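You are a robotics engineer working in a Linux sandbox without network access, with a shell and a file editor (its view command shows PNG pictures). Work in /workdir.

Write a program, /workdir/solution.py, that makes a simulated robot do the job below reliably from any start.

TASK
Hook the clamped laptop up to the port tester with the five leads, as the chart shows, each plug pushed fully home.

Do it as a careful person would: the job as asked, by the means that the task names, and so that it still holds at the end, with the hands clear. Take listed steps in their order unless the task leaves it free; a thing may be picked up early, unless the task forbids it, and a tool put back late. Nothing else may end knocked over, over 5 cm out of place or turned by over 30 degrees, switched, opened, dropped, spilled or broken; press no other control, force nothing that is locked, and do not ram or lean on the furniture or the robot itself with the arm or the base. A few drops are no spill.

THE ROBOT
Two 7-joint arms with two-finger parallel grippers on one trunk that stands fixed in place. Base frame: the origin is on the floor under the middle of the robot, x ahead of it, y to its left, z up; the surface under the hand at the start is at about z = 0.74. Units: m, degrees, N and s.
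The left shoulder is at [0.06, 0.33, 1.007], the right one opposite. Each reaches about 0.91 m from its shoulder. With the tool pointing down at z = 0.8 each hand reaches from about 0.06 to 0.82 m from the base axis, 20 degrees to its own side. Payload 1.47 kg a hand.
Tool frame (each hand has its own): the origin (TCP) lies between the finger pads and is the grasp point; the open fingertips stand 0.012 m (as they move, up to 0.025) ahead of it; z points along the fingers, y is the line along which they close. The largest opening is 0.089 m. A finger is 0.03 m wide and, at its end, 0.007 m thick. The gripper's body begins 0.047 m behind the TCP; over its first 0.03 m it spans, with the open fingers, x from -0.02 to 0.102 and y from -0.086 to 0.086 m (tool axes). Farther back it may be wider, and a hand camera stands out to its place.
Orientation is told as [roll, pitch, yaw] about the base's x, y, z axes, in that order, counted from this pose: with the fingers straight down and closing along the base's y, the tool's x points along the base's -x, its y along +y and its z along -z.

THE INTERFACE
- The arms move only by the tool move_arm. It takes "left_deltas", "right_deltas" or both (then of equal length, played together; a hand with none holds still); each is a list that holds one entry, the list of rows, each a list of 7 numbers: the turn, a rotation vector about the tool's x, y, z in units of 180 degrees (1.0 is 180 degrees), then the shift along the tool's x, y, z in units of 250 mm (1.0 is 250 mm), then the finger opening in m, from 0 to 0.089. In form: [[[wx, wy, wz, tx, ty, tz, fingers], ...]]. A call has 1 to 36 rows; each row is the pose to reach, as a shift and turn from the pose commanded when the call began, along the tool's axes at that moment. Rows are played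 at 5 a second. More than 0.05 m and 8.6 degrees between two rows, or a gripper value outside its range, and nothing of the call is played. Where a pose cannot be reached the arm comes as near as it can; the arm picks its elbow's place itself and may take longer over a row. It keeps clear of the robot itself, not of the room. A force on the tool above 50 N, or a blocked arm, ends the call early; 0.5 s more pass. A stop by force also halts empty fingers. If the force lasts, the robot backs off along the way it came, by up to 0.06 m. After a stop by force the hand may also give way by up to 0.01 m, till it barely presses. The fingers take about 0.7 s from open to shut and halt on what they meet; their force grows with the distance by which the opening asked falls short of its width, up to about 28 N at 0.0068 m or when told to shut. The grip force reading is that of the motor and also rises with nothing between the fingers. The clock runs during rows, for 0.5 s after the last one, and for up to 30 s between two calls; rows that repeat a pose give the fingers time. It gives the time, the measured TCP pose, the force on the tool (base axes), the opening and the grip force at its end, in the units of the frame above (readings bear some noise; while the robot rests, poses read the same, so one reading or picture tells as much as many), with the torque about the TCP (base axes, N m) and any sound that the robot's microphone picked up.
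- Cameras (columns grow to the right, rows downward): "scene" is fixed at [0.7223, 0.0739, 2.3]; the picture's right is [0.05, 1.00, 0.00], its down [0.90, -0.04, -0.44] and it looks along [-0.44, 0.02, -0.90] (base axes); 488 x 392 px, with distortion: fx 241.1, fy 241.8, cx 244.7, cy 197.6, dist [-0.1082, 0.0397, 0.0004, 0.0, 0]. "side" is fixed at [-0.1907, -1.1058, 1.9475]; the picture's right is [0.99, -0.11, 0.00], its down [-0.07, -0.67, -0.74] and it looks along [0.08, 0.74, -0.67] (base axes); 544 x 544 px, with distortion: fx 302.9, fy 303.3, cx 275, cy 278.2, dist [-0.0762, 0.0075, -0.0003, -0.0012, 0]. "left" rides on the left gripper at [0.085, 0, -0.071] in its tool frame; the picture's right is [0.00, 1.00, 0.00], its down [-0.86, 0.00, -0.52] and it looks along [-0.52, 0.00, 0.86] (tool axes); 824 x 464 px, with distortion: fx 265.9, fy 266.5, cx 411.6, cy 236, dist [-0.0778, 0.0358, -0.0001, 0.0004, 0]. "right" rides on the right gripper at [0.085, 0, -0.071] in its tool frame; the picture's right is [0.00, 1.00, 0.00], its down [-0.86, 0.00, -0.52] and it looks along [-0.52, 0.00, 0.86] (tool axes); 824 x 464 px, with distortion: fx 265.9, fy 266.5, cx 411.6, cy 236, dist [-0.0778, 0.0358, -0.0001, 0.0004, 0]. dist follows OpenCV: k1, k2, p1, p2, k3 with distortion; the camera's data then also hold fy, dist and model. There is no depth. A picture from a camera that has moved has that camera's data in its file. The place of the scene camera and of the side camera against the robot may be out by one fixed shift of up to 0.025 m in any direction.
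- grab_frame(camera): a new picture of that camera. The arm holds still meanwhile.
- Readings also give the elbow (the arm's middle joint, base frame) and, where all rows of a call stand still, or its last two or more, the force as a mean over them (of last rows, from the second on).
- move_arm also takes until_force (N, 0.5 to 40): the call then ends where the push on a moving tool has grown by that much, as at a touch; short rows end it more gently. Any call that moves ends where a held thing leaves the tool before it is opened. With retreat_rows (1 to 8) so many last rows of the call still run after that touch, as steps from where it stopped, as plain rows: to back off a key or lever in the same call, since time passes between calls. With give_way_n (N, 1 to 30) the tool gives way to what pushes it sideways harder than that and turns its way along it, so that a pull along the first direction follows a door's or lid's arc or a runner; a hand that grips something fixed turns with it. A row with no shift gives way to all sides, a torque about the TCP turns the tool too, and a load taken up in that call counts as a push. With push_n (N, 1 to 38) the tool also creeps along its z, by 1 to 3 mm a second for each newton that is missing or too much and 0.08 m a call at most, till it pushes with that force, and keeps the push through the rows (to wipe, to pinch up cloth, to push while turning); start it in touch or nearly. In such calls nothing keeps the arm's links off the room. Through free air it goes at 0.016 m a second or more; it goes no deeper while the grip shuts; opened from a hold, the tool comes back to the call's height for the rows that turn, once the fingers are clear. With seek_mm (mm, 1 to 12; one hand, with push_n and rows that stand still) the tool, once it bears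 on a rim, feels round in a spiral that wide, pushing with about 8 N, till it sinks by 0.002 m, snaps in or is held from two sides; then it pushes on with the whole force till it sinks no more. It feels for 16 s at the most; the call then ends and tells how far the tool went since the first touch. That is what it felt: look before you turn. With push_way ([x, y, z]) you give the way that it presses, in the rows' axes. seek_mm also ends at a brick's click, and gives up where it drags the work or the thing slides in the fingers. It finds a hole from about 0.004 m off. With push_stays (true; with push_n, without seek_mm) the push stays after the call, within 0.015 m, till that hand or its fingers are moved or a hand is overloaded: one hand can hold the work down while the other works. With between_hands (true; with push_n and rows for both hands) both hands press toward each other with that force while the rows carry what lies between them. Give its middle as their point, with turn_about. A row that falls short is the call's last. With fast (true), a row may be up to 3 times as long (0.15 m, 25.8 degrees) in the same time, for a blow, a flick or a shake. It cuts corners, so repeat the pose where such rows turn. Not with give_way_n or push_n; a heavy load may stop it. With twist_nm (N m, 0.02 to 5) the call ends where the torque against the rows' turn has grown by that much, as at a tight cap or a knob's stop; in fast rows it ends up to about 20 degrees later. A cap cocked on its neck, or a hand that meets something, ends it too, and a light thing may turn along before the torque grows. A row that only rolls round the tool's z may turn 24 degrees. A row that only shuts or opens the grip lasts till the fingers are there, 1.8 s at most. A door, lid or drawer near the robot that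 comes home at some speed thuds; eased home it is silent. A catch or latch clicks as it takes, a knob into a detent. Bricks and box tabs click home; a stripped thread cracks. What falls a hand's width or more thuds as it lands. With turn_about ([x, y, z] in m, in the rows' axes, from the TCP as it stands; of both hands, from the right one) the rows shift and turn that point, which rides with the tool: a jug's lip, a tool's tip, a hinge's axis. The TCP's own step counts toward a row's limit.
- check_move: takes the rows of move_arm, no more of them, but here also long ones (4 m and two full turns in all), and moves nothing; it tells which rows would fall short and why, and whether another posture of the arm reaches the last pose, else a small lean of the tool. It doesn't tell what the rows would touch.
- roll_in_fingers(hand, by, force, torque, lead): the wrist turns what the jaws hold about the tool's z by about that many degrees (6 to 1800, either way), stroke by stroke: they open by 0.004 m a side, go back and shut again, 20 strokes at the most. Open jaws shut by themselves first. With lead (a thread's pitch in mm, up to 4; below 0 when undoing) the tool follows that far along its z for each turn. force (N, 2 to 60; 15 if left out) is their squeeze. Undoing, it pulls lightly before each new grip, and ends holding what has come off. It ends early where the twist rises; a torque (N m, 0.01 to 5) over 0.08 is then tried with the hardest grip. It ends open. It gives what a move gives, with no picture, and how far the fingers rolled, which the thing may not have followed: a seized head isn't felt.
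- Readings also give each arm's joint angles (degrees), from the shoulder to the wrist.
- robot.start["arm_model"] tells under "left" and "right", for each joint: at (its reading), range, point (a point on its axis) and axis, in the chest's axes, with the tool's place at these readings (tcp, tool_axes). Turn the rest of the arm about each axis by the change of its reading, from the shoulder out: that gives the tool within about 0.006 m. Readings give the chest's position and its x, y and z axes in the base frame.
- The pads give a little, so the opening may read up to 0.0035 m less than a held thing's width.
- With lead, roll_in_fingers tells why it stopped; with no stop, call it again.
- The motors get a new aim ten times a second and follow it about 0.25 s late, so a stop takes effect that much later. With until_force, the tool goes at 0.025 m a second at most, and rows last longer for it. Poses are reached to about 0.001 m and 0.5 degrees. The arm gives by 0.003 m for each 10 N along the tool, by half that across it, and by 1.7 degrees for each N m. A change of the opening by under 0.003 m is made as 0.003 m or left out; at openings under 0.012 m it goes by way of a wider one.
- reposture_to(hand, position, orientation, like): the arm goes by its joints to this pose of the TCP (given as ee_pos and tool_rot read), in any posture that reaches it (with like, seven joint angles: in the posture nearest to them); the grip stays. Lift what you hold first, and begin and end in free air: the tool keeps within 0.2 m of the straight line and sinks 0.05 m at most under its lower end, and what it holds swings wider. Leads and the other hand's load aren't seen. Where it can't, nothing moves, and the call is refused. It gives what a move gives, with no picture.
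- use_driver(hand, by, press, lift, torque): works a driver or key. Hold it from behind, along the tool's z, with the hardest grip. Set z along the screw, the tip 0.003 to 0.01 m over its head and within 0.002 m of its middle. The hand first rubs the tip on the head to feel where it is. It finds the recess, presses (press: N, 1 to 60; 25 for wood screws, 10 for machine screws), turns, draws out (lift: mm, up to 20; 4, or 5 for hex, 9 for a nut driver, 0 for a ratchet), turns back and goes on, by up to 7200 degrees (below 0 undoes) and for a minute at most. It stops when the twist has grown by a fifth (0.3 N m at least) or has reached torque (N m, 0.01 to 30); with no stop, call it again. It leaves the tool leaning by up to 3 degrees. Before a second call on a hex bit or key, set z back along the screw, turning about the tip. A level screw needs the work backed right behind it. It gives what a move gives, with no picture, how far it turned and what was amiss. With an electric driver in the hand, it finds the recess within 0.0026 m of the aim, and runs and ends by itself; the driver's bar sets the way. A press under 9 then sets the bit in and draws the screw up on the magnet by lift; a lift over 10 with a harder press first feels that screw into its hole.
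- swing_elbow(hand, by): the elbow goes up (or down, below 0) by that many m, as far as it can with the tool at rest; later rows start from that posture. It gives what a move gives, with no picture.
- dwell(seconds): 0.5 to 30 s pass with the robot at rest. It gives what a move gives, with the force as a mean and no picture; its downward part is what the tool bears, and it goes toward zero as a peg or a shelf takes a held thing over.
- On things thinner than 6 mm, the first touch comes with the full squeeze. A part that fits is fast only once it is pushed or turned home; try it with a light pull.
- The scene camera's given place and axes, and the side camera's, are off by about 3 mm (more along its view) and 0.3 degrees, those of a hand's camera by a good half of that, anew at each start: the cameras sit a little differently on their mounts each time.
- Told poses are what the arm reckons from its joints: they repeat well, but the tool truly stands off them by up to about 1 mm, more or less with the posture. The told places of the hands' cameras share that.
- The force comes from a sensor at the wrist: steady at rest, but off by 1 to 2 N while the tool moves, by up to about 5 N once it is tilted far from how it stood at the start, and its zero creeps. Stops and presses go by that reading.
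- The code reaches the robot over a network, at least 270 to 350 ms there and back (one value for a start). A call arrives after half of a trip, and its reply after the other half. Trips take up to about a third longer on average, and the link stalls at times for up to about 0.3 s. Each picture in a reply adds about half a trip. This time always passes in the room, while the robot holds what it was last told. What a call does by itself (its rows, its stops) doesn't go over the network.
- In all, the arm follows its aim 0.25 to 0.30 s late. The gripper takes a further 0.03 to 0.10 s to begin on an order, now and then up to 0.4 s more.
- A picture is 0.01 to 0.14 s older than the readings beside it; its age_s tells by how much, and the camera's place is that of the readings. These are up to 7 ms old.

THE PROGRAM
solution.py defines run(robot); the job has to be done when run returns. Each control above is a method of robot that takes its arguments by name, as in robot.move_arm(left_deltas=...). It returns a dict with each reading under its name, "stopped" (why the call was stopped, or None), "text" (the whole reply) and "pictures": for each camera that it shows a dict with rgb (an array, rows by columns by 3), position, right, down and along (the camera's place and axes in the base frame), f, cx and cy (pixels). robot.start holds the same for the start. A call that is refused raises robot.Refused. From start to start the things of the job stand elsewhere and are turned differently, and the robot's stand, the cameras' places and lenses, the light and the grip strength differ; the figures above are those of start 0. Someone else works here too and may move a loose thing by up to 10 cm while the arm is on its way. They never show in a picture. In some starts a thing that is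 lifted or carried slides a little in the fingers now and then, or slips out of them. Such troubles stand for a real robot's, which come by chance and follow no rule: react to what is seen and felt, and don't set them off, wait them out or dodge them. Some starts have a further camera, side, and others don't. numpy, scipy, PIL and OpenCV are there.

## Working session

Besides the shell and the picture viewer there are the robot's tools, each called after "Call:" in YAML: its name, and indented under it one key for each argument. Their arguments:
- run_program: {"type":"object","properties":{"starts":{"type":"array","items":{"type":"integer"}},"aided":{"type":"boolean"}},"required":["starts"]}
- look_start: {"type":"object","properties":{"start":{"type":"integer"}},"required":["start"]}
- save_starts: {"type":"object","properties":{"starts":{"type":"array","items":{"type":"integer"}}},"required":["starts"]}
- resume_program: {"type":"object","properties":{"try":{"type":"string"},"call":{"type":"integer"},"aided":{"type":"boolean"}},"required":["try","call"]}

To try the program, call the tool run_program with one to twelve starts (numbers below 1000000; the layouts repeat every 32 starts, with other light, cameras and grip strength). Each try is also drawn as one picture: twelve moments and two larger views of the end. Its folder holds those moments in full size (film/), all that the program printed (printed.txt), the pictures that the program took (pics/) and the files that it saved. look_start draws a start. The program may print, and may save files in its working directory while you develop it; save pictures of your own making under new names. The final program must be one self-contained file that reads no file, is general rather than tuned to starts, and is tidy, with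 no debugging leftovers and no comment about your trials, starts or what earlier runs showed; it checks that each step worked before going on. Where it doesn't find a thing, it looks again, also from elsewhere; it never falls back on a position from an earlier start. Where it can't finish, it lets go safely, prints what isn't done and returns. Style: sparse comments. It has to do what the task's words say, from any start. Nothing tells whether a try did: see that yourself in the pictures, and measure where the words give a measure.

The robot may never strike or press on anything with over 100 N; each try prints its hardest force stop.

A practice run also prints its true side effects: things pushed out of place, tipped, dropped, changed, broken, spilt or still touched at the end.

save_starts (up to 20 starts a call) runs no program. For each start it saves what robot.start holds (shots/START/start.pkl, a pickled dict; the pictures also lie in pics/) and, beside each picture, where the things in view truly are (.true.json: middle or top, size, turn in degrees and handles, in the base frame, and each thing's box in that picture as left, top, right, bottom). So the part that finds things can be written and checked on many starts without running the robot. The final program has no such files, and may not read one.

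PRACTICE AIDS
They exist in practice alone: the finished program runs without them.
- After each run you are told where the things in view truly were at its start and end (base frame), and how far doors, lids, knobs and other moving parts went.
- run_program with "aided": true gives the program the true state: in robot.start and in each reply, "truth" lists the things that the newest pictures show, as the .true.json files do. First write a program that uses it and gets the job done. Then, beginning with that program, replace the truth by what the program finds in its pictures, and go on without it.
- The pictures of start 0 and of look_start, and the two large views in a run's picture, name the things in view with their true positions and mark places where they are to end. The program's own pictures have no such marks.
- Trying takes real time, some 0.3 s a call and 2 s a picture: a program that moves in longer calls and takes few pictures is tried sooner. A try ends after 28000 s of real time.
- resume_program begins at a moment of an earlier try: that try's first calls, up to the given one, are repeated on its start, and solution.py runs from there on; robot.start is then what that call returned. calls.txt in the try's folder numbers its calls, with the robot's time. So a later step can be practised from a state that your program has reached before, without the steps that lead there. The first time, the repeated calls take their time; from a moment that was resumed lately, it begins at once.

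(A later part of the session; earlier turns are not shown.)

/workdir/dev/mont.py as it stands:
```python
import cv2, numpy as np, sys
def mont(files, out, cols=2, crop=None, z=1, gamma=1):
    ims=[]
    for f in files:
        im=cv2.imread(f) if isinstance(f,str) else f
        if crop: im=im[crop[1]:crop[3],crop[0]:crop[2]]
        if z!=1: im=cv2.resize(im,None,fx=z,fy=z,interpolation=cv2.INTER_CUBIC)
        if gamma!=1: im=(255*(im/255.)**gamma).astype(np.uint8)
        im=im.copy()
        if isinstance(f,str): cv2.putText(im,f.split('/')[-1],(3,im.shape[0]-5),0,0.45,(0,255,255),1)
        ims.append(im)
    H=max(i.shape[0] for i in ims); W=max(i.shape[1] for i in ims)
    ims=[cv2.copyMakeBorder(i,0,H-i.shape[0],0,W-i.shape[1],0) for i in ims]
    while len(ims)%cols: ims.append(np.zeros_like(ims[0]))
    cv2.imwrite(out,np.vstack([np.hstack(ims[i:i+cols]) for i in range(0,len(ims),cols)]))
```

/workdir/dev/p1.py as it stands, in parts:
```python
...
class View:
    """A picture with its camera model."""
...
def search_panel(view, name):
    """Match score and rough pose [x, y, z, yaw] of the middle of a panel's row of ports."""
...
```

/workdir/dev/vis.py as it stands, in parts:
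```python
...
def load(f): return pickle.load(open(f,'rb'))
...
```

View /workdir/v/a.png

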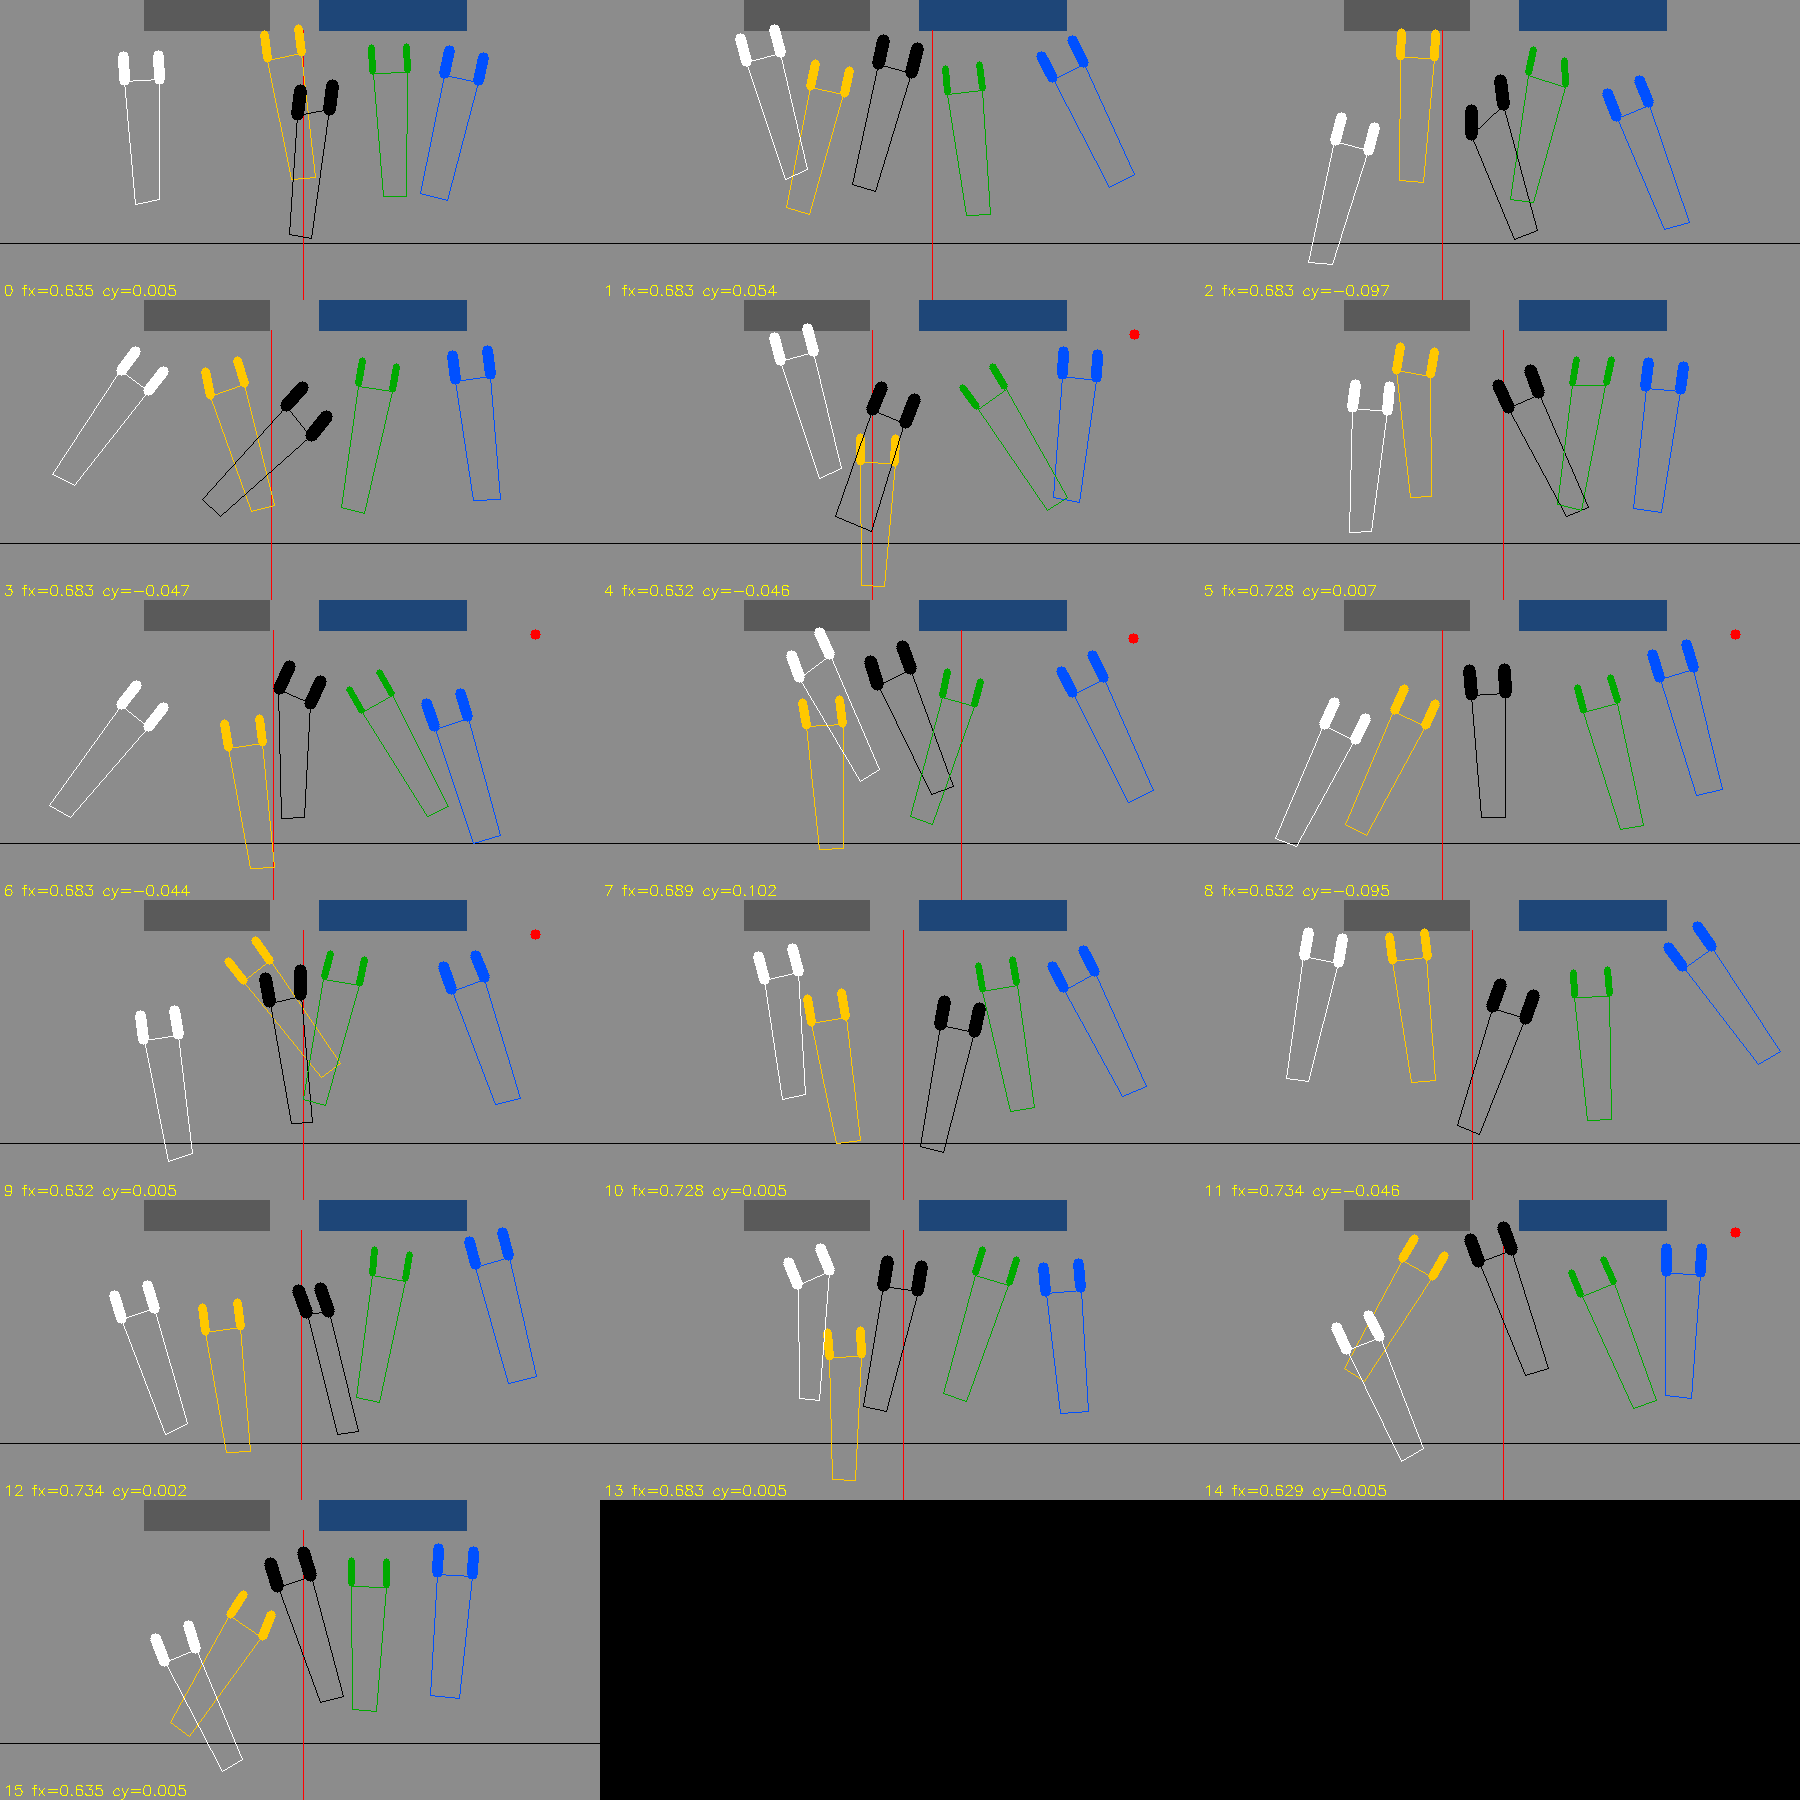

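```bash
cd /workdir; cat > dev/p2.py <<'EOF'


HANDS = ('left', 'right')
SIDE = {'left': 1, 'right': -1}
WIDE = 0.089
FINGER = 0.0258
CAMERA = np.array([0.085, 0.0, -0.071])


def attitude(yaw=0.0, pitch=0.0, roll=0.0):
    return Rotation.from_euler('xyz', [roll, pitch, yaw], degrees=True).as_matrix() @ np.diag([-1.0, 1.0, -1.0])


class Arms:
    """Straight moves of one or both hands, told in the base frame."""

    def __init__(self, robot):
        self.robot = robot
        self.reading = robot.start
        self.opening = dict.fromkeys(HANDS, WIDE)

    def pose(self, hand):
        return np.array(self.reading[hand + '_ee_pos'], float), attitude(*self.reading[hand + '_tool_rot'][::-1])

    def change(self, hand, place, turn):
        here, facing = self.pose(hand)
        spin = np.zeros(3) if turn is None else Rotation.from_matrix(facing.T @ turn).as_rotvec(degrees=True)
        return np.r_[spin / 180, (place - here) @ facing / 0.25]

    def rows(self, changes, step, most):
        count = max(max(np.linalg.norm(c[:3]) * 180 / 7, np.linalg.norm(c[3:]) * 0.25 / step, 1) for c in changes.values())
        count = int(np.ceil(count))
        return count, {hand + '_deltas': [[[*map(float, c * (i + 1) / count), self.opening[hand]] for i in range(min(count, most))]]
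                       for hand, c in changes.items()}

    def move(self, goals, step=0.045, **options):
        while True:
            count, rows = self.rows({h: self.change(h, *g) for h, g in goals.items()}, step, 36)
            self.reading = self.robot.move_arm(**rows, **options)
            if count <= 36 or self.reading['stopped']:
                return self.reading
EOF
cat dev/p1.py dev/p2.py > solution.py; cat >> solution.py <<'EOF'

def run(robot):
    a=Arms(robot)
    def home(h): 
        R=attitude(0,10); return (np.array([0.415,0.17*SIDE[h],1.14])-R@CAMERA,R)
    r=a.move({h:home(h) for h in HANDS}); print(r['text'])
    for x,y,yaw,pitch in [(0.45,0.1,0,-15),(0.3,0.3,-60,0),(0.7,-0.3,0,0),(0.2,0,0,0)]:
        n,rows=a.rows({'left':a.change('left',np.array([x,y,0.77]),attitude(yaw,pitch))},0.045,36)
        r=robot.check_move(**rows); print(x,y,yaw,{k:v for k,v in r.items() if k!='pictures'})
        r=robot.check_move(left_deltas=[[rows['left_deltas'][0][-1]]]); print('one row',r['text'])
EOF
```

```text
(no output)
```

Call:
run_program:
  starts: [0]

```text
start 0: the program ran to its end; ended at 5 s after 9 calls; force stops 0; side effects: none; picture: runs/009_start0/film.png
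truly, at the start (base frame, m): power lead middle [0.479, 0.014, 0.743]; power plug middle [0.607, 0.062, 0.746], turned -84.0 degrees; power plug middle [0.617, 0.005, 0.746], turned -81.0 degrees; network lead middle [0.443, -0.24, 0.743]; network plug middle [0.582, -0.24, 0.747], turned -102.0 degrees; network plug middle [0.57, -0.297, 0.747], turned -102.0 degrees; video lead middle [0.385, -0.005, 0.744]; video plug middle [0.514, 0.007, 0.746], turned -97.0 degrees; video plug middle [0.523, -0.047, 0.746], turned -97.0 degrees; data lead middle [0.438, 0.265, 0.743]; data plug middle [0.571, 0.298, 0.745], turned -88.0 degrees; data plug middle [0.573, 0.24, 0.745], turned -88.0 degrees; sound lead middle [0.45, -0.151, 0.743]; sound plug middle [0.586, -0.115, 0.745], turned -87.0 degrees; sound plug middle [0.588, -0.173, 0.745], turned -87.0 degrees
truly, at the end (base frame, m): power lead middle [0.479, 0.014, 0.743]; power plug middle [0.607, 0.062, 0.746], turned -84.0 degrees; power plug middle [0.617, 0.005, 0.746], turned -81.0 degrees; network lead middle [0.443, -0.24, 0.743]; network plug middle [0.582, -0.24, 0.747], turned -102.0 degrees; network plug middle [0.57, -0.297, 0.747], turned -102.0 degrees; video lead middle [0.385, -0.005, 0.744]; video plug middle [0.514, 0.007, 0.746], turned -97.0 degrees; video plug middle [0.523, -0.047, 0.746], turned -97.0 degrees; data lead middle [0.438, 0.265, 0.743]; data plug middle [0.571, 0.298, 0.745], turned -88.0 degrees; data plug middle [0.573, 0.24, 0.745], turned -88.0 degrees; sound lead middle [0.45, -0.151, 0.743]; sound plug middle [0.586, -0.115, 0.745], turned -87.0 degrees; sound plug middle [0.588, -0.173, 0.745], turned -87.0 degrees; swab tube middle [0.625, -0.387, 0.784], turned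 -90.0 degrees
clock: 2.3
left_ee_pos: [0.4855, 0.1699, 1.0552]
left_tool_rot: [0.0, 9.9, -0.1]
left_force: [0.0, -0.1, 0.1]
left_moment: [0.02, -0.03, 0.0]
left_opening: 0.0888
left_grasp_force: 0.1
left_joint angles: [22.1, 3.2, -3.4, 97.2, 3.4, 89.0, -161.7]
left_elbow: [0.125, 0.3069, 1.297]
right_ee_pos: [0.4864, -0.1698, 1.0553]
right_tool_rot: [0.1, 10.0, 0.2]
right_force: [0.2, 0.2, -0.1]
right_moment: [-0.02, 0.04, 0.0]
right_opening: 0.0888
right_grasp_force: 0.0
right_joint angles: [59.7, 4.6, -42.8, 96.8, 6.1, 89.4, -164.1]
right_elbow: [0.1221, -0.294, 1.296]
left joints allow a turn about the tool's z of: [10.0, -330.0]
right joints allow a turn about the tool's z of: [360.0, -10.0]
chest position: [0.0001, 0.0002, 1.007]
chest axes: [[1.0, 0.0, 0.0], [0.0, 1.0, 0.0], [0.0, 0.0, 1.0]]
0.45 0.1 0 {'stopped': None, 'text': 'every row is in reach', 'every row is in reach': ''}
one row every row is in reach
0.3 0.3 -60 {'stopped': None, 'text': 'left hand would fall short: row 9 (row 9: joint 7 at its end (1 is at the shoulder); short by 0.01 m and 2.0 degrees; another posture of the arm reaches the last pose)', 'left hand would fall short': 'row 9 (row 9: joint 7 at its end (1 is at the shoulder); short by 0.01 m and 2.0 degrees; another posture of the arm reaches the last pose)'}
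one row left hand would fall short: row 1 (row 1: joint 7 at its end (1 is at the shoulder); short by 0.01 m and 2.0 degrees; another posture of the arm reaches the last pose)
0.7 -0.3 0 {'stopped': None, 'text': 'left hand would fall short: row 9, 10, 11, 12, 13, 14 (row 9: the arm is stretched; short by 0.043 m and 1.0 degrees; no clear posture reaches the last pose from here)', 'left hand would fall short': 'row 9, 10, 11, 12, 13, 14 (row 9: the arm is stretched; short by 0.043 m and 1.0 degrees; no clear posture reaches the last pose from here)'}
one row left hand would fall short: row 1 (row 1: the arm is stretched; short by 0.253 m and 4.0 degrees; no clear posture reaches the last pose from here)
0.2 0 0 {'stopped': None, 'text': 'every row is in reach', 'every row is in reach': ''}
one row every row is in reach
```

```bash
cd /workdir; cat dev/p1.py dev/p2.py > solution.py; cat >> solution.py <<'EOF'

def run(robot):
    a=Arms(robot)
    def home(h): 
        R=attitude(0,10); return (np.array([0.415,0.17*SIDE[h],1.14])-R@CAMERA,R)
    r=a.move({'left':home('left'),'right':(np.array([0.3,-0.5,1.05]),attitude())})
    def ok(x,y,yaw,pitch,z=0.77):
        n,rows=a.rows({'left':a.change('left',np.array([x,y,z]),attitude(yaw,pitch))},0.045,36)
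        t=robot.check_move(**rows)['text']
        return 'every row' in t, t
    for pitch,xs in ((-15,(0.42,0.52,0.62,0.72)),(0,(0.22,0.32,0.42,0.52))):
      for x in xs:
        for y in (-0.25,-0.12,0,0.12,0.24,0.36,0.46):
            if (x>0.6 and y<-0.2) or (x>0.7 and y<-0.1): continue
            s=''
            for yaw in (-60,-40,-20,0,40,80):
                o,t=ok(x,y,yaw,pitch); s+='#' if o else '7' if 'joint 7' in t else 's' if 'stretched' in t else '?'
            print(pitch,x,y,s)
EOF
```

```text
(no output)
```

Call:
run_program:
  starts: [0]

```text
start 0: the program ran to its end; ended at 107 s after 319 calls; force stops 0; side effects: none; picture: runs/010_start0/film.png
truly, at the start (base frame, m): power lead middle [0.479, 0.014, 0.743]; power plug middle [0.607, 0.062, 0.746], turned -84.0 degrees; power plug middle [0.617, 0.005, 0.746], turned -81.0 degrees; network lead middle [0.443, -0.24, 0.743]; network plug middle [0.582, -0.24, 0.747], turned -102.0 degrees; network plug middle [0.57, -0.297, 0.747], turned -102.0 degrees; video lead middle [0.385, -0.005, 0.744]; video plug middle [0.514, 0.007, 0.746], turned -97.0 degrees; video plug middle [0.523, -0.047, 0.746], turned -97.0 degrees; data lead middle [0.438, 0.265, 0.743]; data plug middle [0.571, 0.298, 0.745], turned -88.0 degrees; data plug middle [0.573, 0.24, 0.745], turned -88.0 degrees; sound lead middle [0.45, -0.151, 0.743]; sound plug middle [0.586, -0.115, 0.745], turned -87.0 degrees; sound plug middle [0.588, -0.173, 0.745], turned -87.0 degrees
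truly, at the end (base frame, m): power lead middle [0.479, 0.014, 0.743]; power plug middle [0.607, 0.062, 0.746], turned -84.0 degrees; power plug middle [0.617, 0.005, 0.746], turned -81.0 degrees; network lead middle [0.443, -0.24, 0.743]; network plug middle [0.582, -0.24, 0.747], turned -102.0 degrees; network plug middle [0.57, -0.297, 0.747], turned -102.0 degrees; video lead middle [0.385, -0.005, 0.744]; video plug middle [0.514, 0.007, 0.746], turned -97.0 degrees; video plug middle [0.523, -0.047, 0.746], turned -97.0 degrees; data lead middle [0.438, 0.265, 0.743]; data plug middle [0.571, 0.298, 0.745], turned -88.0 degrees; data plug middle [0.573, 0.24, 0.745], turned -88.0 degrees; sound lead middle [0.45, -0.151, 0.743]; sound plug middle [0.586, -0.115, 0.745], turned -87.0 degrees; sound plug middle [0.588, -0.173, 0.745], turned -87.0 degrees; screen cloth middle [0.425, -0.525, 0.756], its own corners [[0.397, -0.408, 0.741], [0.428, -0.502, 0.741], [0.514, -0.65, 0.743], [0.359, -0.498, 0.742]], 28% lying open
-15 0.42 -0.25 #####s
-15 0.42 -0.12 ######
-15 0.42 0 ######
-15 0.42 0.12 ######
-15 0.42 0.24 7#####
-15 0.42 0.36 77####
-15 0.42 0.46 ?7####
-15 0.52 -0.25 ####ss
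-15 0.52 -0.12 ######
-15 0.52 0 ######
-15 0.52 0.12 ######
-15 0.52 0.24 7#####
-15 0.52 0.36 77####
-15 0.52 0.46 ?7####
-15 0.62 -0.12 #####s
-15 0.62 0 ######
-15 0.62 0.12 7#####
-15 0.62 0.24 7#####
-15 0.62 0.36 77####
-15 0.62 0.46 77####
-15 0.72 0 7####s
-15 0.72 0.12 7#####
-15 0.72 0.24 77####
-15 0.72 0.36 77####
-15 0.72 0.46 777###
0 0.22 -0.25 ######
0 0.22 -0.12 ######
0 0.22 0 ######
0 0.22 0.12 ######
0 0.22 0.24 ??????
0 0.22 0.36 ??????
0 0.22 0.46 ??7###
0 0.32 -0.25 ######
0 0.32 -0.12 ######
0 0.32 0 ######
0 0.32 0.12 ######
0 0.32 0.24 ######
0 0.32 0.36 ?#####
0 0.32 0.46 ??####
0 0.42 -0.25 ######
0 0.42 -0.12 ######
0 0.42 0 ######
0 0.42 0.12 ######
0 0.42 0.24 ######
0 0.42 0.36 7#####
0 0.42 0.46 77####
0 0.52 -0.25 7sssss
0 0.52 -0.12 ######
0 0.52 0 ######
0 0.52 0.12 ######
0 0.52 0.24 7#####
0 0.52 0.36 7#####
0 0.52 0.46 77####
```

```bash
cd /workdir; cat dev/p1.py dev/p2.py > solution.py; cat >> solution.py <<'EOF'

import pickle
def run(robot):
    a=Arms(robot)
    D={'start':{h:robot.start['pictures'][h] for h in HANDS},'hover':[]}
    def snap(h):
        r=robot.grab_frame(camera=h)
        return dict(pic=r['pictures'][h],truth=r.get('truth'),pose=a.pose(h),opening=a.reading[h+'_opening'],hand=h)
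    P={'left':search_panel(View(D['start']['left']),'laptop')[1],'right':search_panel(View(D['start']['right']),'tester')[1]}
    D['coarse']=P
    mid=(P['left']+P['right'])/2
    def home(h): 
        R=attitude(0,10); return (np.array([mid[0]-0.222,mid[1]+0.17*SIDE[h],1.135])-R@CAMERA,R)
    r=a.move({h:home(h) for h in HANDS})
    if 'reach' in r['text']: print(r['text'])
    D['survey']={h:snap(h) for h in HANDS}
    r=a.move({h:(np.array([P[h][0]-0.03,P[h][1],0.845]),attitude(0,-15)) for h in HANDS})
    if 'reach' in r['text']: print(r['text'])
    D['fine']={h:snap(h) for h in HANDS}
    a.move({h:home(h) for h in HANDS})
    T={tuple(t['centre']):t for h in HANDS for t in D['survey'][h]['truth'] if t['name'].endswith('plug')}
    for name,h in (('data','left'),('video','left'),('video','right'),('network','right')):
        ts=sorted([t for t in T.values() if t['name'].startswith(name)],key=lambda t:-SIDE[h]*t['centre'][1])
        if not ts: continue
        t=ts[0]
        yaw=np.clip(t['yaw']+90,-20,20)
        a.move({h:(np.array([t['centre'][0]-0.012,t['centre'][1],0.85]),attitude(yaw,-15))})
        D['hover'].append(snap(h))
        a.move({h:home(h)})
    pickle.dump(D,open('D.pkl','wb'))
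EOF
```

```text
(no output)
```

Call:
run_program:
  starts: [0,1,2,3,4,5,6,7,8,9,10,11]
  aided: true

```text
start 0: the program ran to its end; ended at 30 s after 19 calls; force stops 0; side effects: none; picture: runs/011_start0/film.png
truly, at the start (base frame, m): power lead middle [0.479, 0.014, 0.743]; power plug middle [0.607, 0.062, 0.746], turned -84.0 degrees; power plug middle [0.617, 0.005, 0.746], turned -81.0 degrees; network lead middle [0.443, -0.24, 0.743]; network plug middle [0.582, -0.24, 0.747], turned -102.0 degrees; network plug middle [0.57, -0.297, 0.747], turned -102.0 degrees; video lead middle [0.385, -0.005, 0.744]; video plug middle [0.514, 0.007, 0.746], turned -97.0 degrees; video plug middle [0.523, -0.047, 0.746], turned -97.0 degrees; data lead middle [0.438, 0.265, 0.743]; data plug middle [0.571, 0.298, 0.745], turned -88.0 degrees; data plug middle [0.573, 0.24, 0.745], turned -88.0 degrees; sound lead middle [0.45, -0.151, 0.743]; sound plug middle [0.586, -0.115, 0.745], turned -87.0 degrees; sound plug middle [0.588, -0.173, 0.745], turned -87.0 degrees
truly, at the end (base frame, m): power lead middle [0.479, 0.014, 0.743]; power plug middle [0.607, 0.062, 0.746], turned -84.0 degrees; power plug middle [0.617, 0.005, 0.746], turned -81.0 degrees; network lead middle [0.443, -0.24, 0.743]; network plug middle [0.582, -0.24, 0.747], turned -102.0 degrees; network plug middle [0.57, -0.297, 0.747], turned -102.0 degrees; video lead middle [0.385, -0.005, 0.744]; video plug middle [0.514, 0.007, 0.746], turned -97.0 degrees; video plug middle [0.523, -0.047, 0.746], turned -97.0 degrees; data lead middle [0.438, 0.265, 0.743]; data plug middle [0.571, 0.298, 0.745], turned -88.0 degrees; data plug middle [0.573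, 0.24, 0.745], turned -88.0 degrees; sound lead middle [0.45, -0.151, 0.743]; sound plug middle [0.586, -0.115, 0.745], turned -87.0 degrees; sound plug middle [0.588, -0.173, 0.745], turned -87.0 degrees; swab tube middle [0.625, -0.387, 0.784], turned -90.0 degrees

start 1: the program ran to its end; ended at 33 s after 19 calls; force stops 0; side effects: none; picture: runs/011_start1/film.png
truly, at the start (base frame, m): power lead middle [0.471, 0.201, 0.744]; power plug middle [0.608, 0.199, 0.746], turned -101.0 degrees; power plug middle [0.596, 0.143, 0.746], turned -103.0 degrees; network lead middle [0.512, -0.278, 0.743]; network plug middle [0.621, -0.19, 0.747], turned -63.0 degrees; network plug middle [0.647, -0.242, 0.747], turned -63.0 degrees; video lead middle [0.509, 0.091, 0.743]; video plug middle [0.646, 0.086, 0.746], turned -104.0 degrees; video plug middle [0.632, 0.03, 0.746], turned -104.0 degrees; data lead middle [0.528, 0.253, 0.743]; data plug middle [0.65, 0.315, 0.745], turned -75.0 degrees; data plug middle [0.665, 0.259, 0.745], turned -75.0 degrees; sound lead middle [0.467, -0.067, 0.743]; sound plug middle [0.599, -0.023, 0.745], turned -83.0 degrees; sound plug middle [0.606, -0.08, 0.745], turned -83.0 degrees; screen cloth middle [0.475, -0.475, 0.756], its own corners [[0.447, -0.358, 0.741], [0.479, -0.452, 0.741], [0.565, -0.6, 0.743], [0.41, -0.447, 0.742]], 28% lying open
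truly, at the end (base frame, m): power lead middle [0.471, 0.201, 0.744]; power plug middle [0.608, 0.199, 0.746], turned -101.0 degrees; power plug middle [0.596, 0.143, 0.746], turned -103.0 degrees; network lead middle [0.512, -0.278, 0.743]; network plug middle [0.621, -0.19, 0.747], turned -63.0 degrees; network plug middle [0.647, -0.242, 0.747], turned -63.0 degrees; video lead middle [0.509, 0.091, 0.743]; video plug middle [0.646, 0.086, 0.746], turned -104.0 degrees; video plug middle [0.632, 0.03, 0.746], turned -104.0 degrees; data lead middle [0.528, 0.253, 0.743]; data plug middle [0.65, 0.315, 0.745], turned -75.0 degrees; data plug middle [0.665, 0.259, 0.745], turned -75.0 degrees; sound lead middle [0.467, -0.067, 0.743]; sound plug middle [0.599, -0.023, 0.745], turned -83.0 degrees; sound plug middle [0.606, -0.08, 0.745], turned -83.0 degrees; swab tube middle [0.675, -0.337, 0.784], turned -90.0 degrees

start 2: the program ran to its end; ended at 31 s after 19 calls; force stops 0; side effects: none; picture: runs/011_start2/film.png
truly, at the start (base frame, m): power lead middle [0.524, 0.046, 0.743]; power plug middle [0.659, 0.069, 0.746], turned -92.0 degrees; power plug middle [0.657, 0.011, 0.746], turned -92.0 degrees; network lead middle [0.443, -0.361, 0.743]; network plug middle [0.558, -0.283, 0.747], turned -68.0 degrees; network plug middle [0.58, -0.337, 0.747], turned -68.0 degrees; video lead middle [0.427, -0.106, 0.744]; video plug middle [0.529, -0.049, 0.746], turned -90.0 degrees; video plug middle [0.579, -0.1, 0.746], turned -82.0 degrees; data lead middle [0.381, 0.181, 0.743]; data plug middle [0.518, 0.173, 0.745], turned -105.0 degrees; data plug middle [0.502, 0.118, 0.745], turned -105.0 degrees; sound lead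 middle [0.487, -0.155, 0.743]; sound plug middle [0.631, -0.148, 0.745], turned -101.0 degrees; sound plug middle [0.612, -0.205, 0.745], turned -89.0 degrees
truly, at the end (base frame, m): power lead middle [0.524, 0.046, 0.743]; power plug middle [0.659, 0.069, 0.746], turned -92.0 degrees; power plug middle [0.657, 0.011, 0.746], turned -92.0 degrees; network lead middle [0.443, -0.361, 0.743]; network plug middle [0.558, -0.283, 0.747], turned -68.0 degrees; network plug middle [0.58, -0.337, 0.747], turned -68.0 degrees; video lead middle [0.427, -0.106, 0.744]; video plug middle [0.529, -0.049, 0.746], turned -90.0 degrees; video plug middle [0.579, -0.1, 0.746], turned -82.0 degrees; data lead middle [0.381, 0.181, 0.743]; data plug middle [0.518, 0.173, 0.745], turned -105.0 degrees; data plug middle [0.502, 0.118, 0.745], turned -105.0 degrees; sound lead middle [0.487, -0.155, 0.743]; sound plug middle [0.631, -0.148, 0.745], turned -101.0 degrees; sound plug middle [0.612, -0.205, 0.745], turned -89.0 degrees; swab tube middle [0.675, -0.487, 0.784], turned -90.0 degrees

start 3: the program ran to its end; ended at 33 s after 19 calls; force stops 0; side effects: none; picture: runs/011_start3/film.png
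truly, at the start (base frame, m): power lead middle [0.474, 0.041, 0.743]; power plug middle [0.594, 0.106, 0.746], turned -79.0 degrees; power plug middle [0.613, 0.051, 0.746], turned -74.0 degrees; network lead middle [0.491, -0.351, 0.743]; network plug middle [0.621, -0.304, 0.747], turned -82.0 degrees; network plug middle [0.629, -0.362, 0.747], turned -82.0 degrees; video lead middle [0.45, 0.034, 0.745]; video plug middle [0.572, -0.038, 0.746], turned -131.0 degrees; video plug middle [0.523, -0.079, 0.746], turned -129.0 degrees; data lead middle [0.508, 0.296, 0.743]; data plug middle [0.632, 0.239, 0.745], turned -127.0 degrees; data plug middle [0.598, 0.193, 0.745], turned -127.0 degrees; sound lead middle [0.473, -0.153, 0.743]; sound plug middle [0.613, -0.148, 0.745], turned -100.0 degrees; sound plug middle [0.603, -0.205, 0.745], turned -100.0 degrees
truly, at the end (base frame, m): power lead middle [0.474, 0.041, 0.743]; power plug middle [0.594, 0.106, 0.746], turned -79.0 degrees; power plug middle [0.613, 0.051, 0.746], turned -74.0 degrees; network lead middle [0.491, -0.351, 0.743]; network plug middle [0.621, -0.304, 0.747], turned -82.0 degrees; network plug middle [0.629, -0.362, 0.747], turned -82.0 degrees; video lead middle [0.45, 0.034, 0.745]; video plug middle [0.572, -0.038, 0.746], turned -131.0 degrees; video plug middle [0.523, -0.079, 0.746], turned -129.0 degrees; data lead middle [0.508, 0.296, 0.743]; data plug middle [0.632, 0.239, 0.745], turned -127.0 degrees; data plug middle [0.598, 0.193, 0.745], turned -127.0 degrees; sound lead middle [0.473, -0.153, 0.743]; sound plug middle [0.613, -0.148, 0.745], turned -100.0 degrees; sound plug middle [0.603, -0.205, 0.745], turned -100.0 degrees; swab tube middle [0.675, -0.437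, 0.784], turned -90.0 degrees

start 4: the program ran to its end; ended at 33 s after 19 calls; force stops 0; side effects: none; picture: runs/011_start4/film.png
truly, at the start (base frame, m): power lead middle [0.298, -0.005, 0.741]; power plug middle [0.433, 0.02, 0.746], turned -92.0 degrees; power plug middle [0.431, -0.038, 0.746], turned -92.0 degrees; network lead middle [0.439, -0.336, 0.744]; network plug middle [0.577, -0.317, 0.747], turned -92.0 degrees; network plug middle [0.572, -0.374, 0.747], turned -92.0 degrees; video lead middle [0.383, 0.006, 0.745]; video plug middle [0.518, -0.008, 0.746], turned -112.0 degrees; video plug middle [0.497, -0.062, 0.746], turned -112.0 degrees; data lead middle [0.479, 0.096, 0.743]; data plug middle [0.6, 0.159, 0.745], turned -75.0 degrees; data plug middle [0.615, 0.103, 0.745], turned -75.0 degrees; sound lead middle [0.421, -0.259, 0.744]; sound plug middle [0.52, -0.162, 0.745], turned -54.0 degrees; sound plug middle [0.554, -0.21, 0.745], turned -58.0 degrees; swab tube middle [0.625, -0.437, 0.784], turned -90.0 degrees
truly, at the end (base frame, m): power lead middle [0.298, -0.005, 0.741]; power plug middle [0.433, 0.02, 0.746], turned -92.0 degrees; power plug middle [0.431, -0.038, 0.746], turned -92.0 degrees; network lead middle [0.439, -0.336, 0.744]; network plug middle [0.577, -0.317, 0.747], turned -92.0 degrees; network plug middle [0.572, -0.374, 0.747], turned -92.0 degrees; video lead middle [0.383, 0.006, 0.745]; video plug middle [0.518, -0.008, 0.746], turned -112.0 degrees; video plug middle [0.497, -0.062, 0.746], turned -112.0 degrees; data lead middle [0.479, 0.096, 0.743]; data plug middle [0.6, 0.159, 0.745], turned -75.0 degrees; data plug middle [0.615, 0.103, 0.745],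 turned -75.0 degrees; sound lead middle [0.421, -0.259, 0.744]; sound plug middle [0.52, -0.162, 0.745], turned -54.0 degrees; sound plug middle [0.554, -0.21, 0.745], turned -58.0 degrees; swab tube middle [0.625, -0.437, 0.784], turned -90.0 degrees

start 5: the program ran to its end; ended at 34 s after 19 calls; force stops 0; side effects: none; picture: runs/011_start5/film.png
truly, at the start (base frame, m): power lead middle [0.543, 0.145, 0.743]; power plug middle [0.681, 0.176, 0.746], turned -98.0 degrees; power plug middle [0.673, 0.119, 0.746], turned -98.0 degrees; network lead middle [0.516, -0.252, 0.743]; network plug middle [0.654, -0.239, 0.747], turned -97.0 degrees; network plug middle [0.648, -0.297, 0.747], turned -97.0 degrees; video lead middle [0.508, -0.082, 0.743]; video plug middle [0.617, 0.001, 0.746], turned -66.0 degrees; video plug middle [0.642, -0.051, 0.746], turned -69.0 degrees; data lead middle [0.483, 0.232, 0.743]; data plug middle [0.618, 0.25, 0.745], turned -95.0 degrees; data plug middle [0.614, 0.192, 0.745], turned -95.0 degrees; sound lead middle [0.524, -0.125, 0.745]; sound plug middle [0.659, -0.118, 0.745], turned -99.0 degrees; sound plug middle [0.66, -0.175, 0.745], turned -101.0 degrees
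truly, at the end (base frame, m): power lead middle [0.543, 0.145, 0.743]; power plug middle [0.681, 0.176, 0.746], turned -98.0 degrees; power plug middle [0.673, 0.119, 0.746], turned -98.0 degrees; network lead middle [0.516, -0.252, 0.743]; network plug middle [0.654, -0.239, 0.747], turned -97.0 degrees; network plug middle [0.648, -0.297, 0.747], turned -97.0 degrees; video lead middle [0.508, -0.082, 0.743]; video plug middle [0.617, 0.001, 0.746], turned -66.0 degrees; video plug middle [0.642, -0.051, 0.746], turned -69.0 degrees; data lead middle [0.483, 0.232, 0.743]; data plug middle [0.618, 0.25, 0.745], turned -95.0 degrees; data plug middle [0.614, 0.192, 0.745], turned -95.0 degrees; sound lead middle [0.524, -0.125, 0.745]; sound plug middle [0.659, -0.118, 0.745], turned -99.0 degrees; sound plug middle [0.66, -0.175, 0.745], turned -101.0 degrees; swab tube middle [0.725, -0.387, 0.784], turned -90.0 degrees

start 6: the program ran to its end; ended at 29 s after 19 calls; force stops 0; side effects: none; picture: runs/011_start6/film.png
truly, at the start (base frame, m): power lead middle [0.378, 0.031, 0.743]; power plug middle [0.507, 0.078, 0.746], turned -82.0 degrees; power plug middle [0.516, 0.021, 0.746], turned -82.0 degrees; network lead middle [0.42, -0.331, 0.743]; network plug middle [0.541, -0.262, 0.747], turned -72.0 degrees; network plug middle [0.558, -0.318, 0.747], turned -72.0 degrees; video lead middle [0.462, -0.028, 0.743]; video plug middle [0.604, -0.018, 0.746], turned -115.0 degrees; video plug middle [0.579, -0.07, 0.746], turned -115.0 degrees; data lead middle [0.452, 0.302, 0.743]; data plug middle [0.575, 0.24, 0.745], turned -129.0 degrees; data plug middle [0.538, 0.195, 0.745], turned -129.0 degrees; sound lead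 middle [0.462, -0.229, 0.743]; sound plug middle [0.566, -0.136, 0.745], turned -60.0 degrees; sound plug middle [0.595, -0.187, 0.745], turned -60.0 degrees; swab tube middle [0.675, -0.437, 0.784], turned -90.0 degrees
truly, at the end (base frame, m): power lead middle [0.378, 0.031, 0.743]; power plug middle [0.507, 0.078, 0.746], turned -82.0 degrees; power plug middle [0.516, 0.021, 0.746], turned -82.0 degrees; network lead middle [0.42, -0.331, 0.743]; network plug middle [0.541, -0.262, 0.747], turned -72.0 degrees; network plug middle [0.558, -0.318, 0.747], turned -72.0 degrees; video lead middle [0.462, -0.028, 0.743]; video plug middle [0.604, -0.018, 0.746], turned -115.0 degrees; video plug middle [0.579, -0.07, 0.746], turned -115.0 degrees; data lead middle [0.452, 0.302, 0.743]; data plug middle [0.575, 0.24, 0.745], turned -129.0 degrees; data plug middle [0.538, 0.195, 0.745], turned -129.0 degrees; sound lead middle [0.462, -0.229, 0.743]; sound plug middle [0.566, -0.136, 0.745], turned -60.0 degrees; sound plug middle [0.595, -0.187, 0.745], turned -60.0 degrees; swab tube middle [0.675, -0.437, 0.784], turned -90.0 degrees

start 7: the program ran to its end; ended at 30 s after 19 calls; force stops 0; side effects: none; picture: runs/011_start7/film.png
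truly, at the start (base frame, m): power lead middle [0.417, 0.219, 0.743]; power plug middle [0.549, 0.262, 0.746], turned -81.0 degrees; power plug middle [0.553, 0.2, 0.746], turned -83.0 degrees; network lead middle [0.492, -0.262, 0.743]; network plug middle [0.602, -0.176, 0.747], turned -64.0 degrees; network plug middle [0.628, -0.228, 0.747], turned -64.0 degrees; video lead middle [0.506, 0.069, 0.744]; video plug middle [0.618, 0.145, 0.746], turned -73.0 degrees; video plug middle [0.643, 0.092, 0.746], turned -71.0 degrees; data lead middle [0.526, 0.197, 0.744]; data plug middle [0.628, 0.277, 0.745], turned -71.0 degrees; data plug middle [0.666, 0.228, 0.745], turned -65.0 degrees; sound lead middle [0.46, 0.037, 0.744]; sound plug middle [0.6, 0.027, 0.746], turned -101.0 degrees; sound plug middle [0.584, -0.027, 0.745], turned -106.0 degrees; swab tube middle [0.675, -0.287, 0.784], turned -90.0 degrees
truly, at the end (base frame, m): power lead middle [0.417, 0.219, 0.743]; power plug middle [0.549, 0.262, 0.746], turned -81.0 degrees; power plug middle [0.553, 0.2, 0.746], turned -83.0 degrees; network lead middle [0.492, -0.262, 0.743]; network plug middle [0.602, -0.176, 0.747], turned -64.0 degrees; network plug middle [0.628, -0.228, 0.747], turned -64.0 degrees; video lead middle [0.506, 0.069, 0.744]; video plug middle [0.618, 0.145, 0.746], turned -73.0 degrees; video plug middle [0.643, 0.092, 0.746], turned -71.0 degrees; data lead middle [0.526, 0.197, 0.744]; data plug middle [0.628, 0.277, 0.745], turned -71.0 degrees; data plug middle [0.666, 0.228, 0.745], turned -65.0 degrees; sound lead middle [0.46, 0.037, 0.744]; sound plug middle [0.6, 0.027, 0.746], turned -101.0 degrees; sound plug middle [0.584, -0.027, 0.745], turned -106.0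 degrees; swab tube middle [0.675, -0.287, 0.784], turned -90.0 degrees

start 8: the program ran to its end; ended at 33 s after 19 calls; force stops 0; side effects: none; picture: runs/011_start8/film.png
truly, at the start (base frame, m): power lead middle [0.382, 0.103, 0.743]; power plug middle [0.516, 0.073, 0.746], turned -115.0 degrees; power plug middle [0.491, 0.02, 0.746], turned -115.0 degrees; network lead middle [0.45, -0.422, 0.743]; network plug middle [0.572, -0.355, 0.747], turned -73.0 degrees; network plug middle [0.589, -0.411, 0.747], turned -73.0 degrees; video lead middle [0.412, -0.081, 0.743]; video plug middle [0.545, -0.046, 0.746], turned -87.0 degrees; video plug middle [0.547, -0.104, 0.746], turned -87.0 degrees; data lead middle [0.36, 0.223, 0.743]; data plug middle [0.493, 0.189, 0.745], turned -116.0 degrees; data plug middle [0.467, 0.137, 0.745], turned -116.0 degrees; sound lead middle [0.393, -0.293, 0.743]; sound plug middle [0.517, -0.229, 0.745], turned -75.0 degrees; sound plug middle [0.533, -0.285, 0.745], turned -75.0 degrees; swab tube middle [0.625, -0.487, 0.784], turned -90.0 degrees
truly, at the end (base frame, m): power lead middle [0.382, 0.103, 0.743]; power plug middle [0.516, 0.073, 0.746], turned -115.0 degrees; power plug middle [0.491, 0.02, 0.746], turned -115.0 degrees; network lead middle [0.45, -0.422, 0.743]; network plug middle [0.572, -0.355, 0.747], turned -73.0 degrees; network plug middle [0.589, -0.411, 0.747], turned -73.0 degrees; video lead middle [0.412, -0.081, 0.743]; video plug middle [0.545, -0.046, 0.746], turned -87.0 degrees; video plug middle [0.547, -0.104, 0.746], turned -87.0 degrees; data lead middle [0.36, 0.223, 0.743]; data plug middle [0.493, 0.189, 0.745], turned -116.0 degrees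; data plug middle [0.467, 0.137, 0.745], turned -116.0 degrees; sound lead middle [0.393, -0.293, 0.743]; sound plug middle [0.517, -0.229, 0.745], turned -75.0 degrees; sound plug middle [0.533, -0.285, 0.745], turned -75.0 degrees; swab tube middle [0.625, -0.487, 0.784], turned -90.0 degrees

start 9: the program ran to its end; ended at 32 s after 19 calls; force stops 0; side effects: none; picture: runs/011_start9/film.png
truly, at the start (base frame, m): power lead middle [0.473, 0.009, 0.744]; power plug middle [0.563, 0.112, 0.746], turned -52.0 degrees; power plug middle [0.598, 0.067, 0.746], turned -54.0 degrees; network lead middle [0.433, -0.314, 0.743]; network plug middle [0.552, -0.241, 0.747], turned -70.0 degrees; network plug middle [0.571, -0.295, 0.747], turned -70.0 degrees; video lead middle [0.405, 0.015, 0.745]; video plug middle [0.532, 0.059, 0.746], turned -81.0 degrees; video plug middle [0.544, 0.004, 0.746], turned -89.0 degrees; data lead middle [0.341, 0.22, 0.743]; data plug middle [0.47, 0.268, 0.745], turned -82.0 degrees; data plug middle [0.478, 0.211, 0.745], turned -82.0 degrees; sound lead middle [0.435, -0.039, 0.744]; sound plug middle [0.573, -0.041, 0.746], turned -106.0 degrees; sound plug middle [0.563, -0.098, 0.745], turned -101.0 degrees; swab tube middle [0.625, -0.387, 0.784], turned -90.0 degrees
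truly, at the end (base frame, m): power lead middle [0.473, 0.009, 0.744]; power plug middle [0.563, 0.112, 0.746], turned -52.0 degrees; power plug middle [0.598, 0.067, 0.746], turned -54.0 degrees; network lead middle [0.433, -0.314, 0.743]; network plug middle [0.552, -0.241, 0.747], turned -70.0 degrees; network plug middle [0.571, -0.295, 0.747], turned -70.0 degrees; video lead middle [0.405, 0.015, 0.745]; video plug middle [0.532, 0.059, 0.746], turned -81.0 degrees; video plug middle [0.544, 0.004, 0.746], turned -89.0 degrees; data lead middle [0.341, 0.22, 0.743]; data plug middle [0.47, 0.268, 0.745], turned -82.0 degrees; data plug middle [0.478, 0.211, 0.745], turned -82.0 degrees; sound lead middle [0.435, -0.039, 0.744]; sound plug middle [0.573, -0.041, 0.746], turned -106.0 degrees; sound plug middle [0.563, -0.098, 0.745], turned -101.0 degrees; swab tube middle [0.625, -0.387, 0.784], turned -90.0 degrees

start 10: the program ran to its end; ended at 32 s after 19 calls; force stops 0; side effects: none; picture: runs/011_start10/film.png
truly, at the start (base frame, m): power lead middle [0.467, 0.105, 0.743]; power plug middle [0.594, 0.156, 0.746], turned -80.0 degrees; power plug middle [0.604, 0.099, 0.746], turned -80.0 degrees; network lead middle [0.542, -0.347, 0.743]; network plug middle [0.649, -0.258, 0.747], turned -62.0 degrees; network plug middle [0.676, -0.31, 0.747], turned -62.0 degrees; video lead middle [0.453, -0.068, 0.743]; video plug middle [0.59, -0.066, 0.746], turned -101.0 degrees; video plug middle [0.578, -0.123, 0.746], turned -101.0 degrees; data lead middle [0.539, 0.191, 0.743]; data plug middle [0.665, 0.236, 0.745], turned -77.0 degrees; data plug middle [0.678, 0.179, 0.745], turned -77.0 degrees; sound lead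 middle [0.52, -0.183, 0.743]; sound plug middle [0.649, -0.129, 0.745], turned -79.0 degrees; sound plug middle [0.66, -0.186, 0.745], turned -79.0 degrees
truly, at the end (base frame, m): power lead middle [0.467, 0.105, 0.743]; power plug middle [0.594, 0.156, 0.746], turned -80.0 degrees; power plug middle [0.604, 0.099, 0.746], turned -80.0 degrees; network lead middle [0.542, -0.347, 0.743]; network plug middle [0.649, -0.258, 0.747], turned -62.0 degrees; network plug middle [0.676, -0.31, 0.747], turned -62.0 degrees; video lead middle [0.453, -0.068, 0.743]; video plug middle [0.59, -0.066, 0.746], turned -101.0 degrees; video plug middle [0.578, -0.123, 0.746], turned -101.0 degrees; data lead middle [0.539, 0.191, 0.743]; data plug middle [0.665, 0.236, 0.745], turned -77.0 degrees; data plug middle [0.678, 0.179, 0.745], turned -77.0 degrees; sound lead middle [0.52, -0.183, 0.743]; sound plug middle [0.649, -0.129, 0.745], turned -79.0 degrees; sound plug middle [0.66, -0.186, 0.745], turned -79.0 degrees; swab tube middle [0.725, -0.387, 0.784], turned -90.0 degrees

start 11: the program ran to its end; ended at 35 s after 19 calls; force stops 0; side effects: none; picture: runs/011_start11/film.png
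truly, at the start (base frame, m): power lead middle [0.573, 0.091, 0.743]; power plug middle [0.703, 0.136, 0.746], turned -83.0 degrees; power plug middle [0.71, 0.078, 0.746], turned -83.0 degrees; network lead middle [0.596, -0.443, 0.744]; network plug middle [0.689, -0.339, 0.747], turned -54.0 degrees; network plug middle [0.723, -0.386, 0.747], turned -54.0 degrees; video lead middle [0.488, -0.025, 0.743]; video plug middle [0.625, -0.04, 0.746], turned -109.0 degrees; video plug middle [0.606, -0.095, 0.746], turned -109.0 degrees; data lead middle [0.574, 0.275, 0.743]; data plug middle [0.711, 0.277, 0.745], turned -101.0 degrees; data plug middle [0.7, 0.22, 0.745], turned -101.0 degrees; sound lead middle [0.51, -0.207, 0.743]; sound plug middle [0.644, -0.169, 0.745], turned -86.0 degrees; sound plug middle [0.648, -0.227, 0.745], turned -86.0 degrees
truly, at the end (base frame, m): power lead middle [0.573, 0.091, 0.743]; power plug middle [0.703, 0.136, 0.746], turned -83.0 degrees; power plug middle [0.71, 0.078, 0.746], turned -83.0 degrees; network lead middle [0.596, -0.443, 0.744]; network plug middle [0.689, -0.339, 0.747], turned -54.0 degrees; network plug middle [0.723, -0.386, 0.747], turned -54.0 degrees; video lead middle [0.488, -0.025, 0.743]; video plug middle [0.625, -0.04, 0.746], turned -109.0 degrees; video plug middle [0.606, -0.095, 0.746], turned -109.0 degrees; data lead middle [0.574, 0.275, 0.743]; data plug middle [0.711, 0.277, 0.745], turned -101.0 degrees; data plug middle [0.7, 0.22, 0.745], turned -101.0 degrees; sound lead middle [0.51, -0.207, 0.743]; sound plug middle [0.644, -0.169, 0.745], turned -86.0 degrees; sound plug middle [0.648, -0.227, 0.745], turned -86.0 degrees; swab tube middle [0.725, -0.437, 0.784],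 turned -90.0 degrees
```

```bash
cd /workdir; cat > dev/ds.py <<'EOF'
import pickle, numpy as np, cv2, sys
sys.path.insert(0,'dev')
import mont
def D(n): return pickle.load(open(f'runs/011_start{n}/D.pkl','rb'))
def bgr(p): return np.ascontiguousarray(p['rgb'][::-1,::-1,::-1])
EOF
cat runs/011_start*/printed.txt | head; python3 - <<'EOF'
import sys; sys.path.insert(0,'dev')
from ds import *
mont.mont([bgr(D(n)['survey'][h]['pic']) for n in (4,7,9) for h in ('left','right')],'v/a.png',2)
EOF
```

```text
(no output)
```

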